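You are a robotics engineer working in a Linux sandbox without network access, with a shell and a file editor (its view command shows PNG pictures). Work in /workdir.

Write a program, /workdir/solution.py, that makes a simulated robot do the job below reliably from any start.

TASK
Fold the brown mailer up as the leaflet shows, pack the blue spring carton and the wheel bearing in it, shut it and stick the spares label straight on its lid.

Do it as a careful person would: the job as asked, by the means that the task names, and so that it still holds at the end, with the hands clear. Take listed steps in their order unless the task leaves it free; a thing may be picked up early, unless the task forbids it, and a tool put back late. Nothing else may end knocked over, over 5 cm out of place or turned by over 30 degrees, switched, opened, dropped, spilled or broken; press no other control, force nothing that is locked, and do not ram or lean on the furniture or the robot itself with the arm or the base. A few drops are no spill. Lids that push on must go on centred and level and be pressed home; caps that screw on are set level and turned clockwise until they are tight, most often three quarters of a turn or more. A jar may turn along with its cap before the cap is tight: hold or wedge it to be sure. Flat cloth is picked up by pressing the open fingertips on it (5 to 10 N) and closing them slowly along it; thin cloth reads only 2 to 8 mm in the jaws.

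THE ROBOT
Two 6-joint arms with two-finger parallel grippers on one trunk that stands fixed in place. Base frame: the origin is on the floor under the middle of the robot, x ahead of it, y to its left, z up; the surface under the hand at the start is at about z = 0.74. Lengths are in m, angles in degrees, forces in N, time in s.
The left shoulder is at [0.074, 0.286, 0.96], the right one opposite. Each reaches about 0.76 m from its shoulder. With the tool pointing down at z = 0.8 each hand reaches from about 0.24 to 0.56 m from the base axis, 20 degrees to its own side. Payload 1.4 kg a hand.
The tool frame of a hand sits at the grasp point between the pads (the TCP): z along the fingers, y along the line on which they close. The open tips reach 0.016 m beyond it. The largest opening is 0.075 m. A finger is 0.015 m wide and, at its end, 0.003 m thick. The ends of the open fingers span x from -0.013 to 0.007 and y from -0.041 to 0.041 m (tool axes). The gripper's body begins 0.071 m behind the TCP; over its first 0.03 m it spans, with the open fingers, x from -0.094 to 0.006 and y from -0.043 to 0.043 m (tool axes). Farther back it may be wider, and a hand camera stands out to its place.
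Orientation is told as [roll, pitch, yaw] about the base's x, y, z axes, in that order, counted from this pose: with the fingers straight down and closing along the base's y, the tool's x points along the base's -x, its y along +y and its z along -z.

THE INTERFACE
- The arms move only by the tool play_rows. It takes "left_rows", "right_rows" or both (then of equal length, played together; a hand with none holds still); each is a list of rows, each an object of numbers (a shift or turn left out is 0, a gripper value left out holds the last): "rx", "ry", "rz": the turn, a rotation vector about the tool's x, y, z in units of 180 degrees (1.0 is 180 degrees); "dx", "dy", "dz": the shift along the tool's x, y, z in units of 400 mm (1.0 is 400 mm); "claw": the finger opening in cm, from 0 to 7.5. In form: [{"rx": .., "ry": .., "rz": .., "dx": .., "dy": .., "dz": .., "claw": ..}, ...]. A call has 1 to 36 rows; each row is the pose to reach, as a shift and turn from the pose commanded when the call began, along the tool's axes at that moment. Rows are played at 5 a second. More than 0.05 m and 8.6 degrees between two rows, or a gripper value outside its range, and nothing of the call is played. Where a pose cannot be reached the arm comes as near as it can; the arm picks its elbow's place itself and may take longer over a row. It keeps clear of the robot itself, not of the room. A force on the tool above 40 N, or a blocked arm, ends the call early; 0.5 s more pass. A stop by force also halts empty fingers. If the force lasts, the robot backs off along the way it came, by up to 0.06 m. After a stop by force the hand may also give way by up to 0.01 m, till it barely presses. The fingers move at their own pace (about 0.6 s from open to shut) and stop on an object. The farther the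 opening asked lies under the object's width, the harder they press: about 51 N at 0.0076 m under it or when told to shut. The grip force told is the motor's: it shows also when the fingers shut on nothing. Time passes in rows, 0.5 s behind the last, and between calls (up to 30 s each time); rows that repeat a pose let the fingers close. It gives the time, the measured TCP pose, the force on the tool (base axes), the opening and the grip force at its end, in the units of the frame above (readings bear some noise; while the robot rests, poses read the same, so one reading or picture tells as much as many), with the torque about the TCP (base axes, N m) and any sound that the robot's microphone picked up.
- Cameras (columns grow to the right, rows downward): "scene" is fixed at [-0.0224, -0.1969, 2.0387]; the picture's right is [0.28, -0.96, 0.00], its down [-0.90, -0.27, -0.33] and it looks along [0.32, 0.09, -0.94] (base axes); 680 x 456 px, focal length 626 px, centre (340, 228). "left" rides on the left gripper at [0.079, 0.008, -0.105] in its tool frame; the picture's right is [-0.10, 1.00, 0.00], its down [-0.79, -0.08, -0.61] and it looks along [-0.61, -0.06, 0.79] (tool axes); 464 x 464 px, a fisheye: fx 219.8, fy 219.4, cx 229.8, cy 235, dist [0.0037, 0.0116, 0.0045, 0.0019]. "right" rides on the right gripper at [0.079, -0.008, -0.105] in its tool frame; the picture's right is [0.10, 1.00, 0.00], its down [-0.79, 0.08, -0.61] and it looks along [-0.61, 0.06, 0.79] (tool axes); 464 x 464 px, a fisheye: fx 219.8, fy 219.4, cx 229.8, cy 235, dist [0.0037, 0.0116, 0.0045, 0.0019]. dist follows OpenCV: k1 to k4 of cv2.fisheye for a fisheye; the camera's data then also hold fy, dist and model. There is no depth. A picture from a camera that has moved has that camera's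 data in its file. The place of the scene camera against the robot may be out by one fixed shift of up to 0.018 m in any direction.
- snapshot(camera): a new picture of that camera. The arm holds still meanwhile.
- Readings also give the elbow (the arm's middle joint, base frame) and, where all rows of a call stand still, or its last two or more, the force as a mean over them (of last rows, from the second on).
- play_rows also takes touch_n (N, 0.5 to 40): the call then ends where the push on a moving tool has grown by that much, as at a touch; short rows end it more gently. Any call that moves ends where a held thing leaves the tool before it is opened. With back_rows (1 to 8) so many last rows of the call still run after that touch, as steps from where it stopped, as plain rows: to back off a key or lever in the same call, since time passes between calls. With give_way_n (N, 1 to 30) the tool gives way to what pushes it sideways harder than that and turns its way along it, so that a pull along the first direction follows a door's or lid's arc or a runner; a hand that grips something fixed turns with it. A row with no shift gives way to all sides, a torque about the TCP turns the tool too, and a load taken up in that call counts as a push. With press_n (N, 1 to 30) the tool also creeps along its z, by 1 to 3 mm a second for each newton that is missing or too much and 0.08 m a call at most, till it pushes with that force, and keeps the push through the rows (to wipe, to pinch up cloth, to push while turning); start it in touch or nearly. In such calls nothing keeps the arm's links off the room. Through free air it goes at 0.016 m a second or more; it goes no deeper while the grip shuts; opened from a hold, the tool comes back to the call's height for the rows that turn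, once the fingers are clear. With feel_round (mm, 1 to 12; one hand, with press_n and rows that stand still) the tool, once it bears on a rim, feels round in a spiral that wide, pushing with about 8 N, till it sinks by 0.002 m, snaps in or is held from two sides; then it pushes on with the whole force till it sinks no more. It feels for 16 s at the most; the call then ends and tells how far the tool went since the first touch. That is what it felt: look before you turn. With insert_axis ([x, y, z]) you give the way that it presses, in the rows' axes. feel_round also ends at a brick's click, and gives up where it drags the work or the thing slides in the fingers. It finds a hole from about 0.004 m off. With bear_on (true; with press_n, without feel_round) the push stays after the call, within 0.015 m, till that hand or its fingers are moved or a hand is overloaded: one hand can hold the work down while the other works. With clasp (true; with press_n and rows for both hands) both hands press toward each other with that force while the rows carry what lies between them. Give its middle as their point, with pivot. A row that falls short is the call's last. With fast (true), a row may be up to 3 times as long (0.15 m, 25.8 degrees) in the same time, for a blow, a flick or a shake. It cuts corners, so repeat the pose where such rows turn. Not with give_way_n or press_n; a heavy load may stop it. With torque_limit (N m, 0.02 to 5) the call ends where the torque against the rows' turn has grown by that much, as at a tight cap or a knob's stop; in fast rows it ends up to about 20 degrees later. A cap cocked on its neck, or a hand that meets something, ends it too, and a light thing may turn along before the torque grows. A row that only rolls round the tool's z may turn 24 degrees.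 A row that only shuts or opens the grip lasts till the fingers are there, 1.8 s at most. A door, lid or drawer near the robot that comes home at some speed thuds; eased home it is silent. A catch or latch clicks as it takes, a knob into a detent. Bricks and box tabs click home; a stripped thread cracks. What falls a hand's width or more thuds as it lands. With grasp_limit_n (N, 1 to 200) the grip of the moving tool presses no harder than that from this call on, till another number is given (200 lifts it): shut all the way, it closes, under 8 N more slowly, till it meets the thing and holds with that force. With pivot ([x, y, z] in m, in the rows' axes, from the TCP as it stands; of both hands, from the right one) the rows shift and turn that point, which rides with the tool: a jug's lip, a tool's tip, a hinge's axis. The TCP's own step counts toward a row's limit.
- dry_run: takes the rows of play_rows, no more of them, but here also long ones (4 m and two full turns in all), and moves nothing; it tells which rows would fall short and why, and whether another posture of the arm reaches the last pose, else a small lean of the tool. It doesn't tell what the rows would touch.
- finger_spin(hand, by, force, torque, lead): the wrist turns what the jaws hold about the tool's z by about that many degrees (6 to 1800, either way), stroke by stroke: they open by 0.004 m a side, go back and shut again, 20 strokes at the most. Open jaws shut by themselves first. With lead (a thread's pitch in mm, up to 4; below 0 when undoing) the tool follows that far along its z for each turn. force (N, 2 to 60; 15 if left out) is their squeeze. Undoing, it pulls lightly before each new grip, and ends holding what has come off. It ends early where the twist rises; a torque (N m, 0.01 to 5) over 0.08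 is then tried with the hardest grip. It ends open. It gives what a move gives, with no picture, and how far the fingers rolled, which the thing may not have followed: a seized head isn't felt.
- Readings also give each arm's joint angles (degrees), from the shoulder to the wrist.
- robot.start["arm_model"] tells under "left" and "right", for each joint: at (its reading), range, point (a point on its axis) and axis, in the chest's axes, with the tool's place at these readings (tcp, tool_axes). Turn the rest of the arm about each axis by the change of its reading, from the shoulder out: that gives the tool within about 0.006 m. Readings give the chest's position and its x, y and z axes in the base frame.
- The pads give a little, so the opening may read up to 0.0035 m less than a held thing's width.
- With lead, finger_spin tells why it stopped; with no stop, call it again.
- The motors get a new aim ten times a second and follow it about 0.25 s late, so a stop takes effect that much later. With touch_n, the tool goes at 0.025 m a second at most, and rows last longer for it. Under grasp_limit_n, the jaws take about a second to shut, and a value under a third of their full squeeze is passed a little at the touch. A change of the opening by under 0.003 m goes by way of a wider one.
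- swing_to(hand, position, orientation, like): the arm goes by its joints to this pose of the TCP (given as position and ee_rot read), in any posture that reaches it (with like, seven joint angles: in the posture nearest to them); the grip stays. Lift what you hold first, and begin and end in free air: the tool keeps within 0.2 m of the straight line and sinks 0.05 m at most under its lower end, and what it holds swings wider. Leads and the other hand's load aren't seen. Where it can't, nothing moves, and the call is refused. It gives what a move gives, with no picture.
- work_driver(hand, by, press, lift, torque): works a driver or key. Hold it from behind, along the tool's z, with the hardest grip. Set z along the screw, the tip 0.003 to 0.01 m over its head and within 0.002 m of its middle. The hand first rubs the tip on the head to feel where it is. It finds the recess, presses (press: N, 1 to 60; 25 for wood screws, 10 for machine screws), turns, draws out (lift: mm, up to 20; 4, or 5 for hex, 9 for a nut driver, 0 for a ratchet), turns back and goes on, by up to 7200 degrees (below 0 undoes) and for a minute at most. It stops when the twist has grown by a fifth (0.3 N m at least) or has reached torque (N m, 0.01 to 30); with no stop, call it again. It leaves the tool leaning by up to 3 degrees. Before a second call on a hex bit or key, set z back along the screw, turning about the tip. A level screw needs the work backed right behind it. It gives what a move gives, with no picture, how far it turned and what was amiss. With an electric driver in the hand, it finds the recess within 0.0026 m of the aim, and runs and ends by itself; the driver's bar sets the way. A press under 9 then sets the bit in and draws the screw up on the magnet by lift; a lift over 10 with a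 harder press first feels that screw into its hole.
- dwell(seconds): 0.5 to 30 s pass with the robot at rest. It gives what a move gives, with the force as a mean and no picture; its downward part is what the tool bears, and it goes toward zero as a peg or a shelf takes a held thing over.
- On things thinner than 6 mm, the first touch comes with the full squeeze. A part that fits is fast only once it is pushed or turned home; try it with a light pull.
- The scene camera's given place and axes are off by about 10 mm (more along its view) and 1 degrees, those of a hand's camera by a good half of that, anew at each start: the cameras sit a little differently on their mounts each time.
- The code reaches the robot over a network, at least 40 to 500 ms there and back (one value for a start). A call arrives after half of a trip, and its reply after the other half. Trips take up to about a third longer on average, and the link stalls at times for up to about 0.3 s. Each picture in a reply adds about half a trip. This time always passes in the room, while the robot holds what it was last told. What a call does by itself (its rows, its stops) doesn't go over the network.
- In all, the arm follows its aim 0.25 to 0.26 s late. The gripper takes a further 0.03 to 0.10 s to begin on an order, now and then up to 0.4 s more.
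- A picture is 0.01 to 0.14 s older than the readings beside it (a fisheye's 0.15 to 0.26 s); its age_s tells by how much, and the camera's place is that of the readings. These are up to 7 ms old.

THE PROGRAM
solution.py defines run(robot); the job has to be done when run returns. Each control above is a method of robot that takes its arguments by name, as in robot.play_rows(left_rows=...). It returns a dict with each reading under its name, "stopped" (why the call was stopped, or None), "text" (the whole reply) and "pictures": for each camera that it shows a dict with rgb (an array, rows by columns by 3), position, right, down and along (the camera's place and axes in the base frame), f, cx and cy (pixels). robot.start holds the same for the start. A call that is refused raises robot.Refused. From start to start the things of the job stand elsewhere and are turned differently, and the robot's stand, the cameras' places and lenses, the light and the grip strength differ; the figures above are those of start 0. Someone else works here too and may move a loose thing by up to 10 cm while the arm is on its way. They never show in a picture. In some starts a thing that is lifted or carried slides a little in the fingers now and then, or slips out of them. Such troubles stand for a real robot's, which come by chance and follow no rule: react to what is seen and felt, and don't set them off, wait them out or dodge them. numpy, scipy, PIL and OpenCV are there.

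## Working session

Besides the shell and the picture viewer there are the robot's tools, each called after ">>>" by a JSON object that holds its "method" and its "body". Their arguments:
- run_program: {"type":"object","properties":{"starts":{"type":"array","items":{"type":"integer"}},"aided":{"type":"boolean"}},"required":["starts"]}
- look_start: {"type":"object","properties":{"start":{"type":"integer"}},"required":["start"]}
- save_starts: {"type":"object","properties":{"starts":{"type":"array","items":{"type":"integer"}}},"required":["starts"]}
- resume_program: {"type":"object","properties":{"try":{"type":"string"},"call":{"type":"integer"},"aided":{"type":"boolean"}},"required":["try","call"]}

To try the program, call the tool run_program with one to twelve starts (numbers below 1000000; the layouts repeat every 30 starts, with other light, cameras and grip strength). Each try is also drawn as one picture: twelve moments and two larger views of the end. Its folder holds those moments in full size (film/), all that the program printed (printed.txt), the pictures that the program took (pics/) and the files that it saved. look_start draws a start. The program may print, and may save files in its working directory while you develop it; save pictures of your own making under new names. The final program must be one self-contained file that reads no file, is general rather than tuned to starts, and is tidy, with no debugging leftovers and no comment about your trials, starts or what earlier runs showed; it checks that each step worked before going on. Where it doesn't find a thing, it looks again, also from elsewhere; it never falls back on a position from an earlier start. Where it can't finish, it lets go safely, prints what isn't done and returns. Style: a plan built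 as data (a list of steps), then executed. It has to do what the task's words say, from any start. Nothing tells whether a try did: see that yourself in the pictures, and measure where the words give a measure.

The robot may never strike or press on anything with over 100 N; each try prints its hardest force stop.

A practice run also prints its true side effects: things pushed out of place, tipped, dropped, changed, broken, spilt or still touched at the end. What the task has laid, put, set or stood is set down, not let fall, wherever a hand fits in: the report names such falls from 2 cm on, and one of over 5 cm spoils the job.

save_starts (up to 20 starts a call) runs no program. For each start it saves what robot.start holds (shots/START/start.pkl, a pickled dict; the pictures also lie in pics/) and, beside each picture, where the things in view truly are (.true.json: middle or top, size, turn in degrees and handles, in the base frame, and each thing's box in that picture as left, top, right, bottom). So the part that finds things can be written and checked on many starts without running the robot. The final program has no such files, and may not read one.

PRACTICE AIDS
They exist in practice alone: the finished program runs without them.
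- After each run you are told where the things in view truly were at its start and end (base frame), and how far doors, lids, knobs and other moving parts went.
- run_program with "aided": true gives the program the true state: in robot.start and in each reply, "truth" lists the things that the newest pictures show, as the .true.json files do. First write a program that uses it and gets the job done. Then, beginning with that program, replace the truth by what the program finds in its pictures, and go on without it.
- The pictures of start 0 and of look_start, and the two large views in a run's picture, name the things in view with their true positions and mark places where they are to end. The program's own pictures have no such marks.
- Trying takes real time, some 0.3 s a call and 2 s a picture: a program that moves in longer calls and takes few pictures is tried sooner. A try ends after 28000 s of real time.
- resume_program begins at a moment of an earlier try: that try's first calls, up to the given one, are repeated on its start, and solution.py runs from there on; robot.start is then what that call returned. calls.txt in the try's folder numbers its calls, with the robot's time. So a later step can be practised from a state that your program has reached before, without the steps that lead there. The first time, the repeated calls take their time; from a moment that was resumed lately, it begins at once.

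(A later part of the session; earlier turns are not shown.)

```bash
cd /workdir; cat src/lab.py; cat src/x6.py
```

```text
import os, pickle, re
START = int(re.search(r'start(\d+)', os.getcwd()).group(1)) if re.search(r'start(\d+)', os.getcwd()) else 0
L, R = SIDES
SIGN = {L: -1, R: 1}
OTHER = {L: R, R: L}
TOE = (0.005, 0, TIP)
def cs(a): return np.cos(np.radians(a)), np.sin(np.radians(a))
def posture(yaw, pitch, tilt):
    return turn(UP, 90 + yaw) @ turn((1, 0, 0), tilt) @ turn((0, 1, 0), pitch) @ DOWN
class Spy:
    def __init__(s, robot, lab): s.r, s.lab, s.start, s.Refused = robot, lab, robot.start, robot.Refused
    def __getattr__(s, name):
        def call(**kw):
            r = getattr(s.r, name)(**kw); s.lab.n += 1
            s.lab.log(name, r)
            if 'truth' in r: s.lab.truth = {t['name']: t for t in r['truth']}
            return r
        return call
class Lab(Rig):
    def __init__(s, robot, resume=None):
        s.n = 0; s.truth = {}; s.feed = True
        if resume:
            d = pickle.load(open('/workdir/runs/%s/ck_%s.pkl' % resume, 'rb'))
            s.world = World(d['start']); s.world.__dict__.update({k: d[k] for k in ('x', 'cov', 'last_seen')})
            s.aim, s.aim_joints, s.n, s.reply, s.first = d['aim'], d['aim_joints'], d['n'], d['reply'], d['start']
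            s.truth = {t['name']: t for t in s.reply.get('truth', [])}
        else:
            super().__init__(robot); s.first = robot.start
            s.truth = {t['name']: t for t in robot.start.get('truth', [])}
            for k in SIDES: s.world.see_fingertips(Shot(robot.start['pictures'][k], k, s.world))
            s.take_truth(True)
        s.robot = Spy(robot, s); s.log('start', s.first)
    def check(s, name):
        w = s.world
        pickle.dump(dict(start=s.first, x=w.x, cov=w.cov, last_seen=w.last_seen, aim=s.aim, aim_joints=s.aim_joints, n=s.n, reply=s.reply), open('ck_%s.pkl' % name, 'wb'))
        s.note('CHECK', name)
    def log(s, what, r):
        d = dict(r); d.update(what=what, n=s.n, x=s.world.x.copy(), cov=s.world.cov.astype('f4') if what == 'snapshot' else None, last_seen=dict(s.world.last_seen), aim=dict(s.aim))
        with open('log.pkl', 'ab') as f: pickle.dump(d, f)
    def note(s, *a):
        with open('notes.txt', 'a') as f: print(' '.join(' '.join(map(str, (s.n, *a))).split()).replace('[ ', '['), file=f)
    def ang(s, name):
        t = s.truth.get('brown mailer ' + name)
        return t['now'] if t else s.world.fold(name)
    def true_box(s):
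        m = s.truth.get('brown mailer')
        if not m: return None
        A, B = [0j], [complex(*m['centre'][:2])]
        P = BLANK.frames(np.eye(4), np.array([0] + [s.ang(n) for n in BLANK.names[1:]]))
        for n, p in (('front wall', (0, -56.5)), ('back wall', (0, 56.5)), ('left outer wall', (-93.3, 0)), ('right outer wall', (93.3, 0))):
            t = s.truth.get('brown mailer ' + n)
            if t: A.append(complex(*p) / 1000); B.append(complex(*t['pivot'][:2]))
        A, B = np.array(A), np.array(B); z = ((B - B.mean()) * np.conj(A - A.mean())).sum() + 0.008 * np.exp(1j * np.radians(m['yaw'])); z /= abs(z); o = B.mean() - z * A.mean()
        return o.real, o.imag, np.degrees(np.angle(z))
    def take_truth(s, force=False):
        w = s.world; b = s.true_box()
        for n in BLANK.names[1:]:
            if 'brown mailer ' + n in s.truth: w.put_fold(n, s.ang(n), 0.3)
        if b and (force or np.hypot(*(w.x[PART['box']][:2] - b[:2])) > 0.002 or abs(wrap(w.x[PART['box']][5] - b[2])) > 1): w.put_box(*b, 0.001, 0.4)
    def missed(s, side, miss):
        if miss[0] > 0.002 or miss[1] > 1.5: s.note('MISS', side, '%.0f %.0f' % (miss[0] * 1000, miss[1]))
    def play(s, paths, rest=1, tag=None, **kw):
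        ok = super().play(paths, rest, **kw)
        for k in s.reply:
            if 'reach' in k or 'stopped ' in k: s.note('!!', k[:10], s.reply[k][:80])
        if s.feed: s.take_truth()
        if tag: s.state(tag, list(paths))
        return ok
    def state(s, tag, sides=()):
        r, o, b = s.reply, [], inverse(s.world.box())
        for side in sides:
            o.append(side[0].upper() + str((carry(b @ s.tool(side), TOE) * 1000).round(0).astype(int)) + 'g%.0f/%.0f' % (r[side + '_finger_gap'] * 1000, r[side + '_gripper_force'])
                     + 'F' + str((b[:3, :3] @ r.get(side + '_mean force', r[side + '_contact_force'])).round(0).astype(int)))
        seen = s.__dict__.setdefault('told', {})
        for n in BLANK.names[1:]:
            a = s.ang(n)
            if abs(a - seen.get(n, 0)) > 1.4: o.append('%s=%.0f' % (''.join(w[0] for w in n.split()), a)); seen[n] = a
        t = s.true_box()
        if t and (np.abs(np.subtract(t, seen.get('box', (0, 0, 0))) * (1000, 1000, 1.5)) > 2).any(): o.append('box %.0f %.0f %.0f' % (t[0] * 1000, t[1] * 1000, t[2])); seen['box'] = t
        if s.truth.get('brown mailer', {}).get('tilt', 0) > 1: o.append('tilt%d' % s.truth['brown mailer']['tilt'])
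        for k in r:
            if 'sound' in k or 'heard' in k: o.append(str(r[k])[:60])
        s.note(tag, *o)
    def look(s, side):
        sh = s.shoot(side); w = s.world
        if s.feed: s.take_truth()
        before = w.x.copy(); x, cov, e, ok = follow_edges(w, sh)
        if ok.sum() > 25: w.absorb(x, cov)
        if side in SIDES:
            d = [(inverse(w.box(v)) @ w.true_tool(side, sh.joints, v, True))[:3, 3] for v in (before, x)]
            s.note('look', side[0], ok.sum(), len(ok), ((d[1] - d[0]) * 1000).round(0).astype(int))
        return sh
    def at(s, p, yaw, pitch, tilt=0, point=TOE, force=(0, 0, 0), claw=None, base=None):
        box = s.world.box() if base is None else base; Rm = posture(yaw, pitch, tilt)
        return Spot(box @ frame(Rm, np.array(p) / 1000 - Rm @ point), point, box[:3, :3] @ force, None if claw is None else claw / 1000)
    def slow(s, side, spots, step=0.005, swing=2.5, **kw): return s.move(side, spots, step, swing, **kw)
    def both(s, a, b, step=0.03, swing=7, **kw): return s.play({L: s.rows(L, a, step, swing), R: s.rows(R, b, step, swing)}, **kw)
    def up(s, side, dz, claw=None):
        return Spot(frame(None, dz / 1000 * UP) @ s.tool(side), claw=None if claw is None else claw / 1000)
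    def slide(s, goal, press=5):
        w = s.world; b0 = w.box(); pivot = carry(b0, (0, 0.015, 0))
        for _ in range(6):
            b0 = w.box(); d, a = apart(b0, goal)
            if d < 0.008 and a < 2.5: break
            spin = wrap(np.degrees(np.arctan2(goal[1, 0], goal[0, 0])) - w.x[PART['box']][5]); share = min(1, 50 / max(abs(spin), 1))
            c0 = carry(b0, (0, 0.015, 0)); c1 = c0 + share * (carry(goal, (0, 0.015, 0)) - c0)
            def spot(side, t, z, f):
                p = c0 + t * (c1 - c0) + turn(UP, spin * share * (t - .5)) @ np.array([0, -SIGN[side] * 0.1, 0]); p[2] = TABLE + z
                Rm = attitude(70 * SIGN[side], -27, 0)
                return Spot(frame(Rm, p - Rm @ TOE), TOE, (0, 0, -f), 0.0)
            s.both(*[[spot(k, 0, 0.06, 0), spot(k, 0, 0.015, 0)] for k in SIDES], rest=2)
            s.look(L); s.look(R)
            s.both(*[[spot(k, 0, 0.003, press)] for k in SIDES], step=0.005, swing=2.5, tag='slide press')
            s.both(*[[spot(k, t, 0.003, press) for t in np.linspace(0, 1, 9)[1:]] for k in SIDES], step=0.01, tag='slid')
            s.both(*[[spot(k, 1, 0.003, 0), spot(k, 1, 0.05, 0)] for k in SIDES], step=0.02, tag='slide up')
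    def pinch(s, side, inner, yaw, pitch, outer, rolls, press=20, squeeze=14, tag='', look=True, z0=3):
        def sp(dz, roll, g, f=0, claw=None): return s.at((*inner, z0 + dz), yaw, pitch, outer * roll, (0.004, -outer * g / 2000, TIP), (0, 0, -f), claw)
        if look:
            s.move(side, [sp(60, -3, 74, claw=74), sp(12, -3, 74)], rest=2, tag=tag + ' over'); s.look(side)
        s.slow(side, [sp(0, -3, 74, claw=74), sp(0, -3, 74, press)], tag=tag + ' down')
        s.move(side, [sp(0, -3, 70, press, 0)], rest=4, grasp_limit_n=squeeze, tag=tag + ' shut')
        for roll in rolls: s.slow(side, [sp(0, roll, s.gap(side) * 1000, press)], tag=tag + ' roll%d' % roll)
        return sp
class Fail(Exception): pass
class Site:
    """u outward from a crease, v along it away from the robot, z up (mm)."""
    def __init__(s, x, side, name, origin=None):
        k = BLANK.index[name]; s.x, s.side, s.g = x, side, -SIGN[side]
        left = s.g * BLANK.runs[k]; s.local = frame(np.c_[np.cross(left, UP), left, UP], BLANK.pivots[k] * (1, 1, 0) if origin is None else origin)
    def __call__(s, u, v, z, lean=0, pitch=-20, yaw=0, finger=0, gap=0, force=(0, 0, 0), claw=None, toe=0.004, depth=TIP):
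        F = s.x.world.box() @ s.local; g = s.g
        Rm = turn(UP, g * yaw) @ turn((1, 0, 0), -g * lean) @ turn((0, 1, 0), pitch) @ DOWN
        point = np.array([toe, g * finger * gap / 2000, depth])
        return Spot(F @ frame(Rm, np.array([v, g * u, z]) / 1000 - Rm @ point), point, F[:3, :3] @ (force[1], g * force[0], force[2]), None if claw is None else claw / 1000)
def prise(x, S, v, edge, rolls, tag, press=26, squeeze=20, name=None):
    side = S.side; inner = edge + 6 - 74
    def sp(dz, roll, g, f=0, claw=None): return S(inner, v, 3 + dz, -roll, -15, 0, -1, g, (0, 0, -f), claw)
    x.move(side, [sp(70, -3, 74, claw=74), sp(12, -3, 74)], rest=2); x.look(side)
    x.slow(side, [sp(0, -3, 74), sp(0, -3, 74, press)], step=.006, tag=tag + ' down')
    x.move(side, [sp(0, -3, 70, press, 0)], rest=3, grasp_limit_n=squeeze, tag=tag + ' shut')
    for roll in rolls:
        x.slow(side, [sp(0, roll, x.gap(side) * 1000, np.interp(roll, (8, 30, 50), (press, 14, 9)))], step=.01, swing=3, rest=0, tag=tag + ' roll%d' % roll)
        if x.gap(side) < 0.03: x.move(side, [x.up(side, 60, 74)]); raise Fail(tag)
    return sp
def force_of(x, side, point=TOE):
    ch = x.world.chains[side]; q = x.joints(side); T, J = ch.jacobian(q); tau = np.radians(x.aim_joints[side] - q) * STIFFNESS
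    A = J[:3].T + np.cross(J[3:].T, T[:3, :3] @ point); W = 1 / np.array([.4, .6, .5, .08, .06, .06])
    return (x.world.box()[:3, :3].T @ np.linalg.lstsq(A * W[:, None], tau * W, rcond=None)[0]).round(1)
def run(robot):
    x = Lab(robot, RESUME(START) if 'RESUME' in globals() else None)
    try: job(x)
    except Fail as e: x.note('FAIL', e)
    x.look('scene')
def friction(x):
    w=x.world
    def spot(side,p,f,claw=0.0):
        Rm=attitude(70*SIGN[side],-27,0); return Spot(frame(Rm,np.array(p)-Rm@TOE),TOE,f,claw)
    c=carry(w.box(),(0,0.04,0.003))
    x.move(L,[spot(L,c+UP*.06,(0,0,0)),spot(L,c+UP*.012,(0,0,0))],rest=2); x.look(L)
    x.slow(L,[spot(L,c,(0,0,-12))],tag='press')
    for f in (4,6,8,10,12):
        x.slow(L,[spot(L,c,(-f,0,-12))],tag='drag%d'%f); x.note(force_of(x,L))
    x.slow(L,[Spot(x.tool(L))],step=.01); x.move(L,[x.up(L,60)],tag='up')
    for mu,press,spin in ((0.5,6,30),(0.8,6,-30),(0.65,3,30)):
        c0=carry(w.box(),(0,0.015,0))
        def sp(side,t,z,f,m=0):
            r=turn(UP,spin*(t-.5))@np.array([0,-SIGN[side]*0.1,0]); p=c0+r; p[2]=TABLE+z
            return spot(side,p,m*f*np.sign(spin)*unit(np.cross(UP,r))-f*UP)
        x.both(*[[sp(k,0,0.06,0),sp(k,0,0.015,0)] for k in SIDES],rest=2); x.look(L); x.look(R)
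        x.both(*[[sp(k,0,0.003,press)] for k in SIDES],step=0.005,swing=2.5,tag='press')
        x.both(*[[sp(k,t,0.003,press,mu) for t in np.linspace(0,1,7)] for k in SIDES],step=0.01,tag='slid %g %g'%(mu,press)); x.note(force_of(x,L),force_of(x,R))
        x.both(*[[Spot(x.tool(k)),x.up(k,40)] for k in SIDES],step=0.015,tag='up')
    # slot grasp
    sl=lambda z,g,f=0:x.at((-87.3,0,z),-90,-27,0,TOE,(0,0,-f),g)
    x.move(R,[x.at((200,0,100),60,-27,0)]); x.move(L,[sl(60,60),sl(12,60)],rest=2); x.look(L); x.slow(L,[sl(8,60)]); x.look(L)
    x.slow(L,[sl(1,60,6)],tag='slot down'); x.look(L)
    x.move(L,[sl(1,0,6)],rest=4,grasp_limit_n=15,tag='slot shut')
    x.slow(L,[sl(1,0,0),x.at((-87.3,0,3),-70,-27,0)],tag='slot turn')
    x.slow(L,[x.up(L,25)],tag='slot lift'); x.move(L,[x.up(L,-20,60),x.up(L,40)])
def job(x):
    if START%30==7: return friction(x)
    V=START//30; w=x.world
    S=Site(x,L,'tuck flap')
    sp=prise(x,S,0,54,(10,25,40),'flap')
    x.slow(L,[sp(0,25,74,4,74),S(60,0,4,10,-15,0,1,74),S(85,0,6,25,-15,0,1,74),S(85,0,70,35,-15,0,1,74)],step=.02,swing=6,tag='open')
    B=Site(x,L,'back wall')
    hold=lambda z,f=0:B(-85,0,z,0,-38,80,force=(0,0,-f),claw=74)
    x.both([B(245,0,70,45,-10,claw=0),B(245,0,70,45,-10),B(235,0,9,45,-10)],[x.up(R,20),hold(90),hold(14)],rest=2); x.look(L); x.look(R)
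    x.slow(R,[hold(3),hold(3,15)],tag='hold'); x.check('lifted')
    def stick(th,r,f=2.5,lean=None):
        c,s=cs(th); return B(r*c,0,1.5+r*s,np.interp(th,(0,30),(45,58)),-10,force=(-f*s,0,f*c))
    rr=lambda th:np.interp(th,(0,35,80),(200,185,120))
    x.move(L,[stick(1.5,205,0)],step=.01,tag='under')
    for ths in ((4,8),(14,20,26,32),(38,44,50,56,62),(68,74,80,86,92)):
        x.move(L,[stick(t,rr(t),2) for t in ths],step=.02,tag='th%d'%ths[-1]); x.note(force_of(x,L))
    if x.ang('back wall')<50: raise Fail('back')
    x.look(L); x.look('scene')
    for th in (106,113,120,127):
        x.move(L,[stick(th-8,120,3),stick(th,120,3)],step=.015,tag=str(th)); x.note(force_of(x,L))
        x.move(L,[stick(th-20,120,0),stick(th-38,120,0)],step=.02,tag='rel')
        if x.ang('back wall')>84: break
    x.reply=x.robot.dwell(seconds=5); x.state('dwell')
    x.both([B(150,0,160,20,-20,claw=74)],[hold(3),hold(80),B(-170,0,110,0,-25,30)],step=.02,rest=2,tag='free'); x.look(R); x.look(L); x.check('back')
    F=Site(x,R,'front wall')
    sp=prise(x,F,-35,59,(10,24),'front')
    for k in range(4):
        x.slow(R,[sp(0,12,74,8,74),sp(0,0,74,18)],step=.015,swing=6,tag='level')
        x.move(R,[sp(0,0,50,18,0)],rest=4,grasp_limit_n=15,tag='shut')
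        for _ in range(2): x.slow(R,[sp(0,0,x.gap(R)*1000,18)],step=.01,tag='follow')
        if x.gap(R)<0.025: break
        for roll in (12,22): x.slow(R,[sp(0,roll,x.gap(R)*1000,14)],step=.01,swing=4,rest=0,tag='roll%d'%roll)
    x.look(R)
    for roll in (10,17):
        x.slow(R,[F(0,-35,6,-roll,-15,force=(0,0,-6),claw=0)],step=.01,swing=4,grasp_limit_n=40,tag='over%d'%roll)
    x.slow(R,[F(0,-35,8,0,-15,claw=35),F(0,-35,90,0,-15)],step=.015,swing=6,rest=2,tag='off')
    x.look(L); x.look(R); x.check('front')
```

```bash
cd /workdir; cat src/core.py src/mailer.py src/rig.py
```

```text
import time

import cv2
import numpy as np
from scipy.spatial.transform import Rotation

SIDES = ("left", "right")
DOWN = np.diag([-1.0, 1.0, -1.0])
UP = np.array([0.0, 0.0, 1.0])
TABLE = 0.74
TIP = 0.016


# ---------------------------------------------------------------- geometry

def unit(v):
    v = np.asarray(v, float)
    return v / np.linalg.norm(v)


def turn(axis, degrees):
    """Rotation matrix about a unit axis."""
    x, y, z = axis
    k = np.array([[0, -z, y], [z, 0, -x], [-y, x, 0]])
    a = np.radians(degrees)
    return np.eye(3) + np.sin(a) * k + (1 - np.cos(a)) * k @ k


def attitude(yaw=0.0, pitch=0.0, roll=0.0):
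    """Tool axes for angles counted from the fingers-down pose."""
    return turn((0, 0, 1), yaw) @ turn((0, 1, 0), pitch) @ turn((1, 0, 0), roll) @ DOWN


def frame(rotation=None, position=(0, 0, 0)):
    t = np.eye(4)
    if rotation is not None:
        t[:3, :3] = rotation
    t[:3, 3] = position
    return t


def inverse(t):
    return frame(t[:3, :3].T, -t[:3, :3].T @ t[:3, 3])


def carry(t, points):
    return np.asarray(points, float) @ t[:3, :3].T + t[:3, 3]


def about(axis, point, degrees):
    r = turn(axis, degrees)
    return frame(r, np.asarray(point) - r @ point)


def rotvec(rotation):
    return Rotation.from_matrix(rotation).as_rotvec()


def nudge(v):
    """Frame of a shift v[:3] and a rotation vector v[3:]."""
    return frame(Rotation.from_rotvec(v[3:6]).as_matrix(), v[:3])


def blend(a, b, share):
    w = rotvec(a[:3, :3].T @ b[:3, :3])
    return frame(a[:3, :3] @ Rotation.from_rotvec(w * share).as_matrix(),
                 a[:3, 3] + share * (b[:3, 3] - a[:3, 3]))


def apart(a, b):
    """Distance (m) and angle (degrees) between two frames."""
    return (np.linalg.norm(a[:3, 3] - b[:3, 3]),
            np.degrees(np.linalg.norm(rotvec(a[:3, :3].T @ b[:3, :3]))))


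def wrap(degrees):
    return (degrees + 180.0) % 360.0 - 180.0


# -------------------------------------------------------------- kinematics

def tool_reading(reply, side):
    roll, pitch, yaw = reply[side + "_ee_rot"]
    return frame(attitude(yaw, pitch, roll), reply[side + "_position"])


class Chain:
    """One arm's six joints, from the model that the robot gives at the start."""

    def __init__(self, start, side):
        model = start["arm_model"][side]
        keep = [i for i, a in enumerate(model["axis"]) if np.linalg.norm(a) > 0.5]
        self.keep = keep
        self.at = np.array(model["at"])[keep]
        self.limits = np.array(model["range"])[keep]
        self.axes = [unit(model["axis"][i]) for i in keep]
        chest = np.array(start["chest position"])
        self.points = [np.array(model["point"][i]) + chest for i in keep]
        u, _, v = np.linalg.svd(np.array(model["tool_axes"]).T)
        self.tool = frame(u @ v, np.array(model["tcp"]) + chest)

    def links(self, q):
        t, out = np.eye(4), []
        for axis, point, angle in zip(self.axes, self.points, q - self.at):
            t = t @ about(axis, point, angle)
            out.append(t)
        return out

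    def forward(self, q):
        return self.links(q)[-1] @ self.tool

    def jacobian(self, q):
        links = self.links(q)
        tool = links[-1] @ self.tool
        axes = np.array([t[:3, :3] @ a for t, a in zip(links, self.axes)])
        points = np.array([carry(t, p) for t, p in zip(links, self.points)])
        return tool, np.hstack([np.cross(axes, tool[:3, 3] - points), axes]).T

    def weight_torque(self, q):
        """The torque of the arm's own weight about each joint (N m)."""
        links = self.links(q)
        points = np.array([carry(t, p) for t, p in zip(links, self.points)])
        axes = np.array([t[:3, :3] @ a for t, a in zip(links, self.axes)])
        centres = np.array([points[0], *(points[1:4] + points[2:5]) / 2, points[5],
                            carry(links[-1] @ self.tool, (-0.04, 0, -0.085))])
        masses = np.array([0.0, 1.47, 0.98, 0.47, 0.4, 0.55])
        moments = np.cumsum((centres * masses[:, None])[::-1], 0)[::-1]
        levers = moments - points * np.cumsum(masses[::-1])[::-1, None]
        return -9.81 * (levers[:, 1] * axes[:, 0] - levers[:, 0] * axes[:, 1])

    def solve(self, goal, q=None, error=0.0):
        """Joint angles nearest to the goal, and by how much they miss (m, degrees)."""
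        q = (self.at if q is None else q).copy()
        for _ in range(40):
            tool, jac = self.jacobian(q + error)
            miss = np.r_[goal[:3, 3] - tool[:3, 3], rotvec(goal[:3, :3] @ tool[:3, :3].T)]
            if np.abs(miss).max() < 1e-4:
                break
            w = np.array([1, 1, 1, 0.2, 0.2, 0.2])
            jw = jac * w[:, None]
            step = np.degrees(np.linalg.solve(jw.T @ jw + 1e-4 * np.eye(6), jw.T @ (miss * w)))
            step *= min(1.0, 25.0 / np.abs(step).max())
            q = np.clip(q + step, self.limits[:, 0], self.limits[:, 1])
        return q, apart(self.forward(q + error), goal)


# ----------------------------------------------------------------- cameras

class View:
    """A picture with its lens and its place."""

    def __init__(self, data):
        self.rgb = np.asarray(data["rgb"])
        u, _, v = np.linalg.svd(np.array([data["right"], data["down"], data["along"]], float).T)
        self.pose = frame(u @ v, data["position"])
        self.f = np.array([data["f"], data.get("fy", data["f"])], float)
        self.centre = np.array([data["cx"], data["cy"]], float)
        self.dist = np.array(data["dist"], float) if "dist" in data else None

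    def bend(self, angle):
        k, a = self.dist, angle * angle
        return angle * (1 + a * (k[0] + a * (k[1] + a * (k[2] + a * k[3]))))

    def pixels(self, local):
        """Pixels of points given in the camera's own frame."""
        if self.dist is None:
            return local[..., :2] / np.maximum(local[..., 2:], 1e-6) * self.f + self.centre
        r = np.linalg.norm(local[..., :2], axis=-1, keepdims=True) + 1e-12
        return local[..., :2] / r * self.bend(np.arctan2(r, local[..., 2:])) * self.f + self.centre

    def project(self, points):
        return self.pixels(carry(inverse(self.pose), points))

    def rays(self, pixels):
        """Unit rays, in the camera's own frame."""
        xy = (np.asarray(pixels, float) - self.centre) / self.f
        r = np.linalg.norm(xy, axis=-1, keepdims=True) + 1e-12
        if self.dist is None:
            angle = np.arctan(r)
        else:
            angle = np.minimum(r, 1.6)
            for _ in range(8):
                angle -= 0.8 * (self.bend(angle) - np.minimum(r, 1.6))
        return np.concatenate([xy / r * np.sin(angle), np.cos(angle)], -1)

    def onto(self, pixels, height):
        rays = self.rays(pixels) @ self.pose[:3, :3].T
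        return self.pose[:3, 3] + rays * ((height - self.pose[2, 3]) / rays[..., 2:])


# -------------------------------------------------------------- the mailer

CARD = 0.003


def both_halves(half):
    return half + [(-x, y) for x, y in half[::-1]]


def die_line():
    """Each panel of the blank: parent, a point on its crease, the way it runs, outline (mm).

    The mailer's own frame: x to its right, y toward its lid, z up from under its floor.
    """
    panels = {
        "floor": (None, (0, 0), (0, 1), both_halves([(93.3, -56.5), (93.3, 56.5)])),
        "front wall": ("floor", (0, -56.5), (0, -1), both_halves(
            [(3, -106.5), (8, -110.5), (10, -115.5), (90, -115.5), (90, -56.5)])),
        "back wall": ("floor", (0, 56.5), (0, 1), both_halves([(90, 56.5), (90, 115.7)])),
        "lid": ("back wall", (0, 115.7), (0, 1), both_halves([(82, 115.7), (82, 225)])),
        "tuck flap": ("lid", (0, 225), (0, 1), both_halves([(77, 225), (77, 260), (72, 273), (60, 279)])),
    }
    ear = [(90, 60), (139, 61), (142, 64), (142, 99), (118, 111.5), (90, 113)]
    inner = [(159.2, 53.4), (217, 52), (217, 41), (221.5, 40), (221.5, 20), (217, 19)]
    sides = {
        "front ear": ("front wall", (90, -85), [(x, -y) for x, y in ear]),
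        "back ear": ("back wall", (90, 85), ear),
        "outer wall": ("floor", (93.3, 0), [(93.3, -58), (152.4, -58), (152.4, 58), (93.3, 58)]),
        "wall top": ("outer wall", (152.4, 0), [(152.4, -53.5), (159.2, -53.4), (159.2, 53.4), (152.4, 53.5)]),
        "inner wall": ("wall top", (159.2, 0), inner + [(x, -y) for x, y in inner[::-1]]),
        "lid wing": ("lid", (82, 170), [(82, 118), (100, 126), (118, 143), (132, 168), (132, 203), (82, 219)]),
    }
    for side, sign in (("left", -1), ("right", 1)):
        for name, (parent, (x, y), outline) in sides.items():
            parent = f"{side} {parent}" if parent in sides else parent
            panels[f"{side} {name}"] = (parent, (sign * x, y), (sign, 0), [(sign * a, b) for a, b in outline])
    return panels


class Blank:
    """The mailer as panels on creases, with points along the panels' edges."""

    def __init__(self):
        panels = die_line()
        self.names = list(panels)
        self.index = {name: k for k, name in enumerate(self.names)}
        self.parents = [self.index.get(p[0]) for p in panels.values()]
        self.pivots = np.array([(*p[1], 1.5) for p in panels.values()]) / 1000
        self.runs = np.array([(*p[2], 0.0) for p in panels.values()])
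        self.axes = np.cross(self.runs, UP)
        self.outlines = [np.array(p[3], float) / 1000 for p in panels.values()]
        self.moved_by = np.eye(len(panels), dtype=bool)
        for k, parent in enumerate(self.parents):
            if parent is not None:
                self.moved_by[k] |= self.moved_by[parent]
        self.chart = np.full((1201, 1201), -1, np.int32)
        for k, outline in enumerate(self.outlines):
            cv2.fillPoly(self.chart, [np.round(outline * 2000 + 600).astype(np.int32)], k)
        edges = [(k, *e) for k, outline in enumerate(self.outlines) for e in self.along(outline)]
        self.owner = np.array([e[0] for e in edges])
        self.points = np.array([e[1] for e in edges])
        self.normals = np.array([e[2] for e in edges])
        self.neighbour = self.panel_at(self.points + 0.0008 * self.normals)

    @staticmethod
    def along(outline, step=0.005):
        after = np.roll(outline, -1, 0)
        sense = np.sign((outline[:, 0] * after[:, 1] - outline[:, 1] * after[:, 0]).sum())
        for a, b in zip(outline, after):
            count = int(np.linalg.norm(b - a) / step)
            way = unit(b - a)
            for k in range(count if count > 1 else 0):
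                yield (*(a + (b - a) * (k + 0.5) / count), 0.0), (sense * way[1], -sense * way[0], 0.0)

    def panel_at(self, flat):
        cell = np.clip(np.round(flat[..., :2] * 2000 + 600), 0, 1200).astype(int)
        return self.chart[cell[..., 1], cell[..., 0]]

    def frames(self, pose, folds):
        """For each panel, the frame that takes its place in the flat blank to where it is."""
        out = [pose]
        for k in range(1, len(self.names)):
            out.append(out[self.parents[k]] @ about(self.axes[k], self.pivots[k], folds[k]))
        return np.array(out)

    def hits(self, frames, eye, rays):
        """The first panel that each ray meets (-1 for none), and how far off."""
        first, depth = np.full(len(rays), -1), np.full(len(rays), np.inf)
        for k, placed in enumerate(frames):
            origin, ways = carry(inverse(placed), eye), rays @ placed[:3, :3]
            for level in (0.0, CARD / 2, CARD):
                t = (level - origin[2]) / (ways[:, 2] + 1e-12)
                met = (t > 0) & (t < depth) & (self.panel_at(origin + ways * t[:, None]) == k)
                first[met], depth[met] = k, t[met]
        return first, depth


BLANK = Blank()


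# ---------------------------------------------------------- moving the hands

class Spot:
    """Where a hand is to be, what it pushes with there, and how far it is open."""

    def __init__(self, pose, point=(0, 0, TIP), force=(0, 0, 0), claw=None):
        self.pose, self.point, self.force, self.claw = pose, np.asarray(point, float), np.asarray(force, float), claw


class Rig:
    """The two arms and the cameras, commanded in true places."""

    def __init__(self, robot):
        self.robot, self.reply = robot, robot.start
        self.world = World(robot.start)
        self.aim = {s: tool_reading(robot.start, s) for s in SIDES}
        self.aim_joints = {s: self.joints(s) for s in SIDES}

    def joints(self, side):
        chain = self.world.chains[side]
        return chain.solve(tool_reading(self.reply, side), np.array(self.reply[side + "_joint angles"])[chain.keep])[0]

    def tool(self, side):
        return self.world.true_tool(side, self.joints(side))

    def gap(self, side):
        return self.reply[side + "_finger_gap"]

    def command(self, side, spot, q):
        """Joint aims that put the hand on the spot, leaning into the spot's force; and the miss."""
        chain = self.world.chains[side]
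        q, miss = self.world.readings_for(side, spot.pose, q)
        wrench = np.r_[spot.force, np.cross(spot.pose[:3, :3] @ spot.point, spot.force)]
        q = q + np.degrees(chain.jacobian(q)[1].T @ wrench / STIFFNESS)
        return np.clip(q, chain.limits[:, 0] + 1, chain.limits[:, 1] - 1), miss

    def rows(self, side, spots, step, swing, by_joints=False):
        """Rows through the spots, at most step (m) and swing (degrees) apart."""
        chain, pose, q, out = self.world.chains[side], self.aim[side], self.aim_joints[side], []
        for spot in spots:
            goal, miss = self.command(side, spot, q)
            self.missed(side, miss)
            end = chain.forward(goal)
            count = max(1, int(np.ceil(max(np.divide(apart(pose, end), (step, swing))))))
            while True:
                shares = np.arange(1, count + 1) / count
                poses = [chain.forward(q + s * (goal - q)) if by_joints else blend(pose, end, s) for s in shares]
                if all(d < 0.049 and a < 8.4 for d, a in map(apart, [pose] + poses, poses)):
                    break
                count += 1
            out += [(p, spot.claw) for p in poses]
            pose, q = end, goal
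        return out

    def missed(self, side, miss):
        pass

    def play(self, paths, rest=1, **options):
        """Play rows for one hand or both; tells whether all of them were reached."""
        count = max(map(len, paths.values())) + rest
        paths = {s: rows + rows[-1:] * (count - len(rows)) for s, rows in paths.items()}
        for first in range(0, count, 36):
            call = {}
            for side, rows in paths.items():
                call[side + "_rows"] = []
                for pose, claw in rows[first:first + 36]:
                    change = inverse(self.aim[side]) @ pose
                    values = (*change[:3, 3] / 0.4, *rotvec(change[:3, :3]) / np.pi)
                    row = dict(zip(("dx", "dy", "dz", "rx", "ry", "rz"), map(float, values)))
                    call[side + "_rows"].append(row if claw is None else {**row, "claw": float(claw) * 100})
            self.reply = self.robot.play_rows(**call, **options)
            whole = True
            for side, rows in paths.items():
                short = self.reply["stopped"] or any(k.startswith(side + " hand out of reach") for k in self.reply)
                self.aim[side] = tool_reading(self.reply, side) if short else rows[first:first + 36][-1][0]
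                self.aim_joints[side] = self.world.chains[side].solve(self.aim[side], self.joints(side))[0]
                whole = whole and not short
            if not whole:
                return False
        return True

    def move(self, side, spots, step=0.03, swing=7.0, rest=1, by_joints=False, **options):
        return self.play({side: self.rows(side, spots, step, swing, by_joints)}, rest, **options)

    def shoot(self, camera):
        data = self.robot.snapshot(camera=camera)["pictures"][camera]
        shot = Shot(data, camera, self.world, self.joints(camera) if camera in SIDES else None)
        self.world.arrive(shot)
        return shot
```

```bash
cd /workdir; cat src/world.py src/sight.py src/tips.py; cat lg.py; ls runs/009_start5 runs/009_start5/film runs/009_start5/pics; ls runs
```

```text
# --------------------------------------------------- what is known, and how well

STIFFNESS = np.array([80.0, 80.0, 80.0, 10.0, 10.0, 10.0])
OFFSET, SAG, BASE, MOUNT, DRIFT = slice(0, 6), slice(6, 12), slice(12, 18), slice(18, 24), slice(24, 30)
ARM_SPREAD = np.r_[[2.0] * 6, 0.01, 0.05, 0.1, 0.3, 0.4, 0.01, [0.002] * 3, [0.004] * 3,
                   [0.004] * 3, [0.008] * 3, [0.0008] * 3, [0.004] * 3]
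ARM_SAG = np.array([0.0, 0.0, 0.0, 0.4, 0.0, 0.0])
PART = {"left": np.arange(0, 30), "right": np.arange(30, 60), "scene": np.arange(60, 66),
        "box": np.arange(66, 72), "folds": np.arange(72, 72 + len(BLANK.names))}


def twist(before, after):
    """The small motion from one frame to another, as shift and turn about the origin."""
    spin = after[:3, :3] @ before[:3, :3].T - np.eye(3)
    w = np.array([spin[2, 1] - spin[1, 2], spin[0, 2] - spin[2, 0], spin[1, 0] - spin[0, 1]]) / 2
    return np.r_[after[:3, 3] - before[:3, 3] - np.cross(w, before[:3, 3]), w]


class World:
    """One Kalman filter over the arms' errors, the cameras' places and the mailer's shape."""

    def __init__(self, start):
        self.chains = {s: Chain(start, s) for s in SIDES}
        self.mounts = {s: inverse(tool_reading(start, s)) @ View(start["pictures"][s]).pose for s in SIDES}
        self.last_seen = {s: self.chains[s].at.copy() for s in SIDES}
        spread = np.r_[ARM_SPREAD, ARM_SPREAD, [0.012] * 3, [0.02] * 3, [1e-4] * 6, [0.1] * len(BLANK.names)]
        self.x = np.zeros(len(spread))
        self.cov = np.diag(spread ** 2)
        for side in SIDES:
            self.x[PART[side][SAG]] = ARM_SAG

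    def box(self, x=None):
        v = (self.x if x is None else x)[PART["box"]]
        return frame(turn(UP, v[5]) @ turn((0, 1, 0), v[4]) @ turn((1, 0, 0), v[3]), v[:3] + TABLE * UP)

    def panels(self, x=None):
        return BLANK.frames(self.box(x), (self.x if x is None else x)[PART["folds"]])

    def fold(self, name):
        return self.x[PART["folds"][BLANK.index[name]]]

    def forget(self, entries, values, spreads):
        self.x[entries] = values
        self.cov[entries, :] = self.cov[:, entries] = 0.0
        self.cov[entries, entries] = np.square(spreads)

    def put_box(self, x, y, yaw, shift=0.005, spin=2.0):
        self.forget(PART["box"], (x, y, 0, 0, 0, yaw), (shift, shift, 0.0007, 0.3, 0.3, spin))

    def put_fold(self, name, angle, spread):
        self.forget(PART["folds"][[BLANK.index[name]]], angle, spread)

    def joint_error(self, side, q, v):
        return v[OFFSET] + v[SAG] * self.chains[side].weight_torque(q)

    def nearness(self, side, q):
        return 0.9 * np.exp(-np.square(q - self.last_seen[side]).sum() / (2 * 25.0 ** 2))

    def true_tool(self, side, q, x=None, fresh=False):
        """Where the tool truly is at these joint readings."""
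        v = (self.x if x is None else x)[PART[side]]
        drift = v[DRIFT] * (1.0 if fresh else self.nearness(side, q))
        return nudge(v[BASE]) @ self.chains[side].forward(q + self.joint_error(side, q, v)) @ nudge(drift)

    def readings_for(self, side, goal, q):
        """Joint readings at which the tool truly is at the goal, and the miss (m, degrees)."""
        v = self.x[PART[side]]
        for _ in range(2):
            aim = inverse(nudge(v[BASE])) @ goal @ inverse(nudge(v[DRIFT] * self.nearness(side, q)))
            error = self.joint_error(side, q, v)
            q, miss = self.chains[side].solve(aim, q, error)
        return q, miss

    def mount(self, side, x):
        v = x[PART[side]][MOUNT]
        return frame(None, v[:3]) @ self.mounts[side] @ nudge(np.r_[0, 0, 0, v[3:]])

    def camera(self, shot, x=None):
        x = self.x if x is None else x
        if shot.camera == "scene":
            return shot.given @ nudge(x[PART["scene"]])
        return self.true_tool(shot.camera, shot.joints, x, True) @ self.mount(shot.camera, x)

    def arrive(self, shot):
        """Let the part of an arm's error that belongs to one posture fade with the way since."""
        if shot.camera in SIDES:
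            keep, entries = self.nearness(shot.camera, shot.joints), PART[shot.camera][DRIFT]
            self.x[entries] *= keep
            self.cov[entries, :] *= keep
            self.cov[:, entries] *= keep
            self.cov[entries, entries] += (1 - keep ** 2) * ARM_SPREAD[DRIFT] ** 2
            self.last_seen[shot.camera] = shot.joints

    def twists(self, shot, x):
        """For each panel, how it moves against the camera with each entry of the state."""
        out = np.zeros((len(BLANK.names), 6, len(x)))
        camera, box, panels = self.camera(shot, x), self.box(x), self.panels(x)
        for k in np.r_[PART[shot.camera], PART["box"]]:
            y = x.copy()
            y[k] += 1e-5
            moved = twist(box, self.box(y)) if k in PART["box"] else -twist(camera, self.camera(shot, y))
            out[:, :, k] = moved / 1e-5
        for k in range(1, len(panels)):
            axis = panels[k][:3, :3] @ BLANK.axes[k] * np.radians(1)
            out[BLANK.moved_by[:, k], :, PART["folds"][k]] = np.r_[
                np.cross(carry(panels[k], BLANK.pivots[k]), axis), axis]
        return out

    def posterior(self, jac, weights):
        return np.linalg.solve(np.eye(len(self.x)) + self.cov @ (jac.T * weights) @ jac, self.cov)

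    def absorb(self, x, cov):
        self.x, self.cov = x, (cov + cov.T) / 2

    def see_fingertips(self, shot):
        """Fix a hand camera's place on its mount from the open fingertips in its picture."""
        side = shot.camera
        found, quality, corners = find_tips(shot, self.mount(side, self.x), side)
        if quality < 0.1:
            return False

        def expected(x):
            return shot.pixels(carry(inverse(self.mount(side, x)), corners)).ravel()

        x = self.x.copy()
        for _ in range(3):
            jac = np.zeros((4, len(x)))
            for k in PART[side][MOUNT]:
                jac[:, k] = (expected(x + 1e-5 * np.eye(len(x))[k]) - expected(x)) / 1e-5
            weights = np.full(4, 0.3 ** -2)
            cov = self.posterior(jac, weights)
            x = self.x + cov @ (jac.T * weights) @ (found.ravel() - expected(x) + jac @ (x - self.x))
        self.absorb(x, cov)
        return True


# ------------------------------------------------- following the mailer's edges

class Shot(View):
    """A picture, with what the edge search needs of it."""

    def __init__(self, data, camera, world, joints=None):
        super().__init__(data)
        self.camera, self.given = camera, self.pose
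        if camera in SIDES:
            self.joints = world.chains[camera].solve(self.given @ inverse(world.mounts[camera]), joints)[0]
        smooth = cv2.GaussianBlur(self.rgb.astype("f4"), (0, 0), 0.7)
        self.light, self.blue = smooth.mean(-1), smooth[..., 2].copy()
        self.warmth = np.log((smooth[..., 0] + 6) / (smooth[..., 2] + 6))

    def inside(self, pixels, margin=6):
        height, width = self.light.shape
        ok = (pixels > margin).all(-1) & (pixels < np.array([width, height]) - margin).all(-1)
        return ok & (np.linalg.norm(pixels - self.centre, axis=-1) < 228 if self.dist is not None else True)


class Edges:
    """The edges of the mailer that a picture should show, for one guess of the state."""

    def __init__(self, world, shot, x):
        panels, camera = world.panels(x), world.camera(shot, x)
        eye, placed = camera[:3, 3], panels[BLANK.owner]
        axes = placed[:, :3, :3]
        local_eye = np.einsum("nji,nj->ni", axes, eye - placed[:, :3, 3])
        cut_seen = ((local_eye - BLANK.points) * BLANK.normals).sum(1) > 0
        level = np.where((local_eye[:, 2] > CARD / 2) != cut_seen, CARD, 0.0)
        points = np.einsum("nij,nj->ni", axes, BLANK.points + level[:, None] * UP) + placed[:, :3, 3]
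        ways = np.einsum("nij,nj->ni", axes, np.cross(UP, BLANK.normals))
        into = np.einsum("nij,nj->ni", axes, -0.002 * BLANK.normals + (CARD / 2 - level[:, None]) * UP)
        to_camera = inverse(camera)
        pixels = shot.pixels(carry(to_camera, points))
        slopes = np.stack([(shot.pixels(carry(to_camera, points + 1e-5 * e)) - pixels) / 1e-5 for e in np.eye(3)], -1)
        along = np.einsum("nij,nj->ni", slopes, ways)
        across = np.c_[along[:, 1], -along[:, 0]] / (np.linalg.norm(along, axis=1, keepdims=True) + 1e-9)
        across *= -np.sign((across * np.einsum("nij,nj->ni", slopes, into)).sum(1))[:, None]

        def behind(offset):
            return BLANK.hits(panels, eye, shot.rays(pixels + offset * across) @ camera[:3, :3].T)

        distance = np.linalg.norm(points - eye, axis=1)
        (own, own_depth), (near, near_depth), (far, _) = behind(-1.2), behind(1.5), behind(5.0)
        keep = shot.inside(pixels) & (carry(to_camera, points)[:, 2] > 0) & (np.linalg.norm(along, axis=1) > 120)
        keep &= (own == BLANK.owner) & (near != BLANK.owner) & (near_depth > distance - 0.002)
        keep &= (near < 0) & (far < 0)
        self.index, self.owner = np.flatnonzero(keep), BLANK.owner[keep]
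        self.pixels, self.across, self.open = pixels[keep], across[keep], near[keep] < 0
        pull = np.einsum("ni,nij->nj", across, slopes)[keep]
        self.wrench = np.c_[pull, np.cross(points[keep], pull)]

    def jacobian(self, twists):
        return np.einsum("ni,nij->nj", self.wrench, twists[self.owner])

    def search(self, shot, reach):
        """How far across each edge the picture has it (pixels), and whether it was found."""
        ticks = np.arange(-np.ceil(reach.max()) - 3, np.ceil(reach.max()) + 3.01, 0.5)
        at = self.pixels[:, None] + self.across[:, None] * ticks[:, None]
        blue, warmth, light = sample(shot.blue, at), sample(shot.warmth, at), sample(shot.light, at)
        step = blue[:, 8:-4] - blue[:, 4:-8]
        ticks = ticks[6:-6]
        score = step * (warmth[:, :-12] - warmth[:, 12:] > 0.15) * (light[:, 12:] > light[:, :-12])
        score *= (light[:, :-12] > 0.2 * light[:, 12:]) * (np.abs(ticks) <= reach[:, None])
        best = np.clip((score * np.exp(-0.5 * (ticks / reach[:, None]) ** 2)).argmax(1), 1, len(ticks) - 2)
        rows = np.arange(len(best))
        before, peak, after = (step[rows, best + k] for k in (-1, 0, 1))
        found = (score[rows, best] > 10) & (peak >= np.maximum(before, after) - 1)
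        return ticks[best] + 0.5 * np.clip(0.5 * (before - after) / (before - 2 * peak + after - 1e-6), -1, 1), found


def follow_edges(world, shot, x=None):
    """Fit the state to a picture; gives the state, its covariance, the edges and which of them fit."""
    x = world.x.copy() if x is None else x.copy()
    twists, limit = world.twists(shot, x), 30.0
    for _ in range(7):
        edges = Edges(world, shot, x)
        if len(edges.owner) < 8:
            return world.x, world.cov, edges, np.zeros(len(edges.owner), bool)
        jac = edges.jacobian(twists)
        doubt = np.sqrt(np.maximum(np.einsum("ni,ni->n", jac @ world.cov, jac), 0))
        reach = np.clip(2.5 * doubt + 2, 2.5, limit)
        offsets, found = edges.search(shot, reach)
        target, change = offsets + jac @ (x - world.x), x - world.x
        for scale in (1.0, 0.5, 0.25, 0.15, 0.15):
            weights = found / (1 + ((target - jac @ change) / np.maximum(0.7, scale * reach)) ** 2) / 1.5 ** 2
            cov = world.posterior(jac, weights)
            change = cov @ (jac.T * weights) @ target
        x, limit = world.x + change, max(3.0, min(limit, reach.max()) * 0.6)
    edges.miss = target - jac @ change
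    return x, cov, edges, found & (np.abs(edges.miss) < 1.2)


# Outlines of the two open fingertips in the left hand's picture, in pixels from each tip's end.
TIP_OUTLINES = ([(5.0, 30.0), (4.8, 14.0), (1.8, 0.6), (-1.8, 0.0), (-18.8, 28.0)],
                [(19.5, 27.5), (1.8, 0.0), (-1.9, 0.7), (-2.3, 16.0), (-0.8, 30.0)])
TIP_CORNER = np.array([0.0059, 0.0392, 0.016])


def sample(image, pixels):
    return cv2.remap(image, pixels[..., 0].astype("f4"), pixels[..., 1].astype("f4"),
                     cv2.INTER_LINEAR, borderMode=cv2.BORDER_REPLICATE)


def find_tip(shade, outline, guess):
    """Pixel of a dark fingertip's end near the guess, and how well its outline stands out."""
    points, normals = [], []
    for a, b in zip(outline[:-1], outline[1:]):
        length = np.linalg.norm(b - a)
        count = int(length) if length > 5 else 14
        points += [a + (b - a) * (k + 0.5) / count for k in range(count)]
        normals += [np.array([a[1] - b[1], b[0] - a[0]]) / length] * count
    points, normals = np.array(points), np.array(normals)
    normals *= np.sign(((points - [0, 20]) * normals).sum(1).mean())
    best = np.asarray(guess, float)
    for reach, step in ((26, 1.0), (1.5, 0.15)):
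        ticks = np.arange(-reach, reach + step / 2, step)
        shifts = best + np.stack(np.meshgrid(ticks, ticks), -1).reshape(-1, 2)
        at = shifts[:, None] + points
        inner, outer = sample(shade, at - 0.8 * normals), sample(shade, at + 0.8 * normals)
        score = (np.clip(outer - inner, -0.2, None) / (outer + inner + 10)).mean(1) if step == 1 else (outer - inner).mean(1)
        if step == 1:
            quality = score.max()
        best = shifts[score.argmax()]
    return best, quality


def find_tips(view, mount, side):
    """Pixels of the two open fingertips; the first is the one on the tool's -y."""
    shade = cv2.GaussianBlur(view.rgb[..., :2].astype("f4").mean(-1), (0, 0), 0.6)
    outlines = [np.array(o) for o in TIP_OUTLINES]
    if side == "right":
        outlines = [o * [-1, 1] for o in outlines[::-1]]
    corners = np.array([TIP_CORNER * [1, -1, 1], TIP_CORNER])
    guesses = view.pixels(carry(inverse(mount), corners))
    found = [find_tip(shade, o, g) for o, g in zip(outlines, guesses)]
    return np.array([f[0] for f in found]), min(f[1] for f in found), corners
import pickle,sys,glob,numpy as np
np.set_printoptions(suppress=True,linewidth=200,precision=4)
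def load(d):
    if not d.startswith('runs/'): d='runs/'+d
    out=[]
    with open(d+'/log.pkl','rb') as f:
        while True:
            try: out.append(pickle.load(f))
            except EOFError: break
    return out
runs/009_start5:
calls.txt
ck_back.pkl
ck_front.pkl
ck_lifted.pkl
film
film.png
log.pkl
notes.txt
pics
printed.txt
solution.py

runs/009_start5/film:
00_0s.png
01_15s.png
02_21s.png
03_32s.png
04_43s.png
05_50s.png
06_57s.png
07_73s.png
08_88s.png
09_100s.png
10_106s.png
11_107s.png

runs/009_start5/pics:
000_left.json
000_left.png
000_right.json
000_right.png
000_scene.json
000_scene.png
002_left.json
002_left.png
013_left.json
013_left.png
015_right.json
015_right.png
024_left.json
024_left.png
026_scene.json
026_scene.png
040_right.json
040_right.png
041_left.json
041_left.png
044_right.json
044_right.png
056_right.json
056_right.png
061_left.json
061_left.png
062_right.json
062_right.png
064_scene.json
064_scene.png
003_start15
004_start12
004_start16
004_start6
004_start7
005_start37
005_start67
005_start7
005_start97
006_start107
006_start17
006_start47
006_start77
007_start107
007_start17
007_start47
007_start77
008_start47
008_start7
009_start5
009_start7
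```

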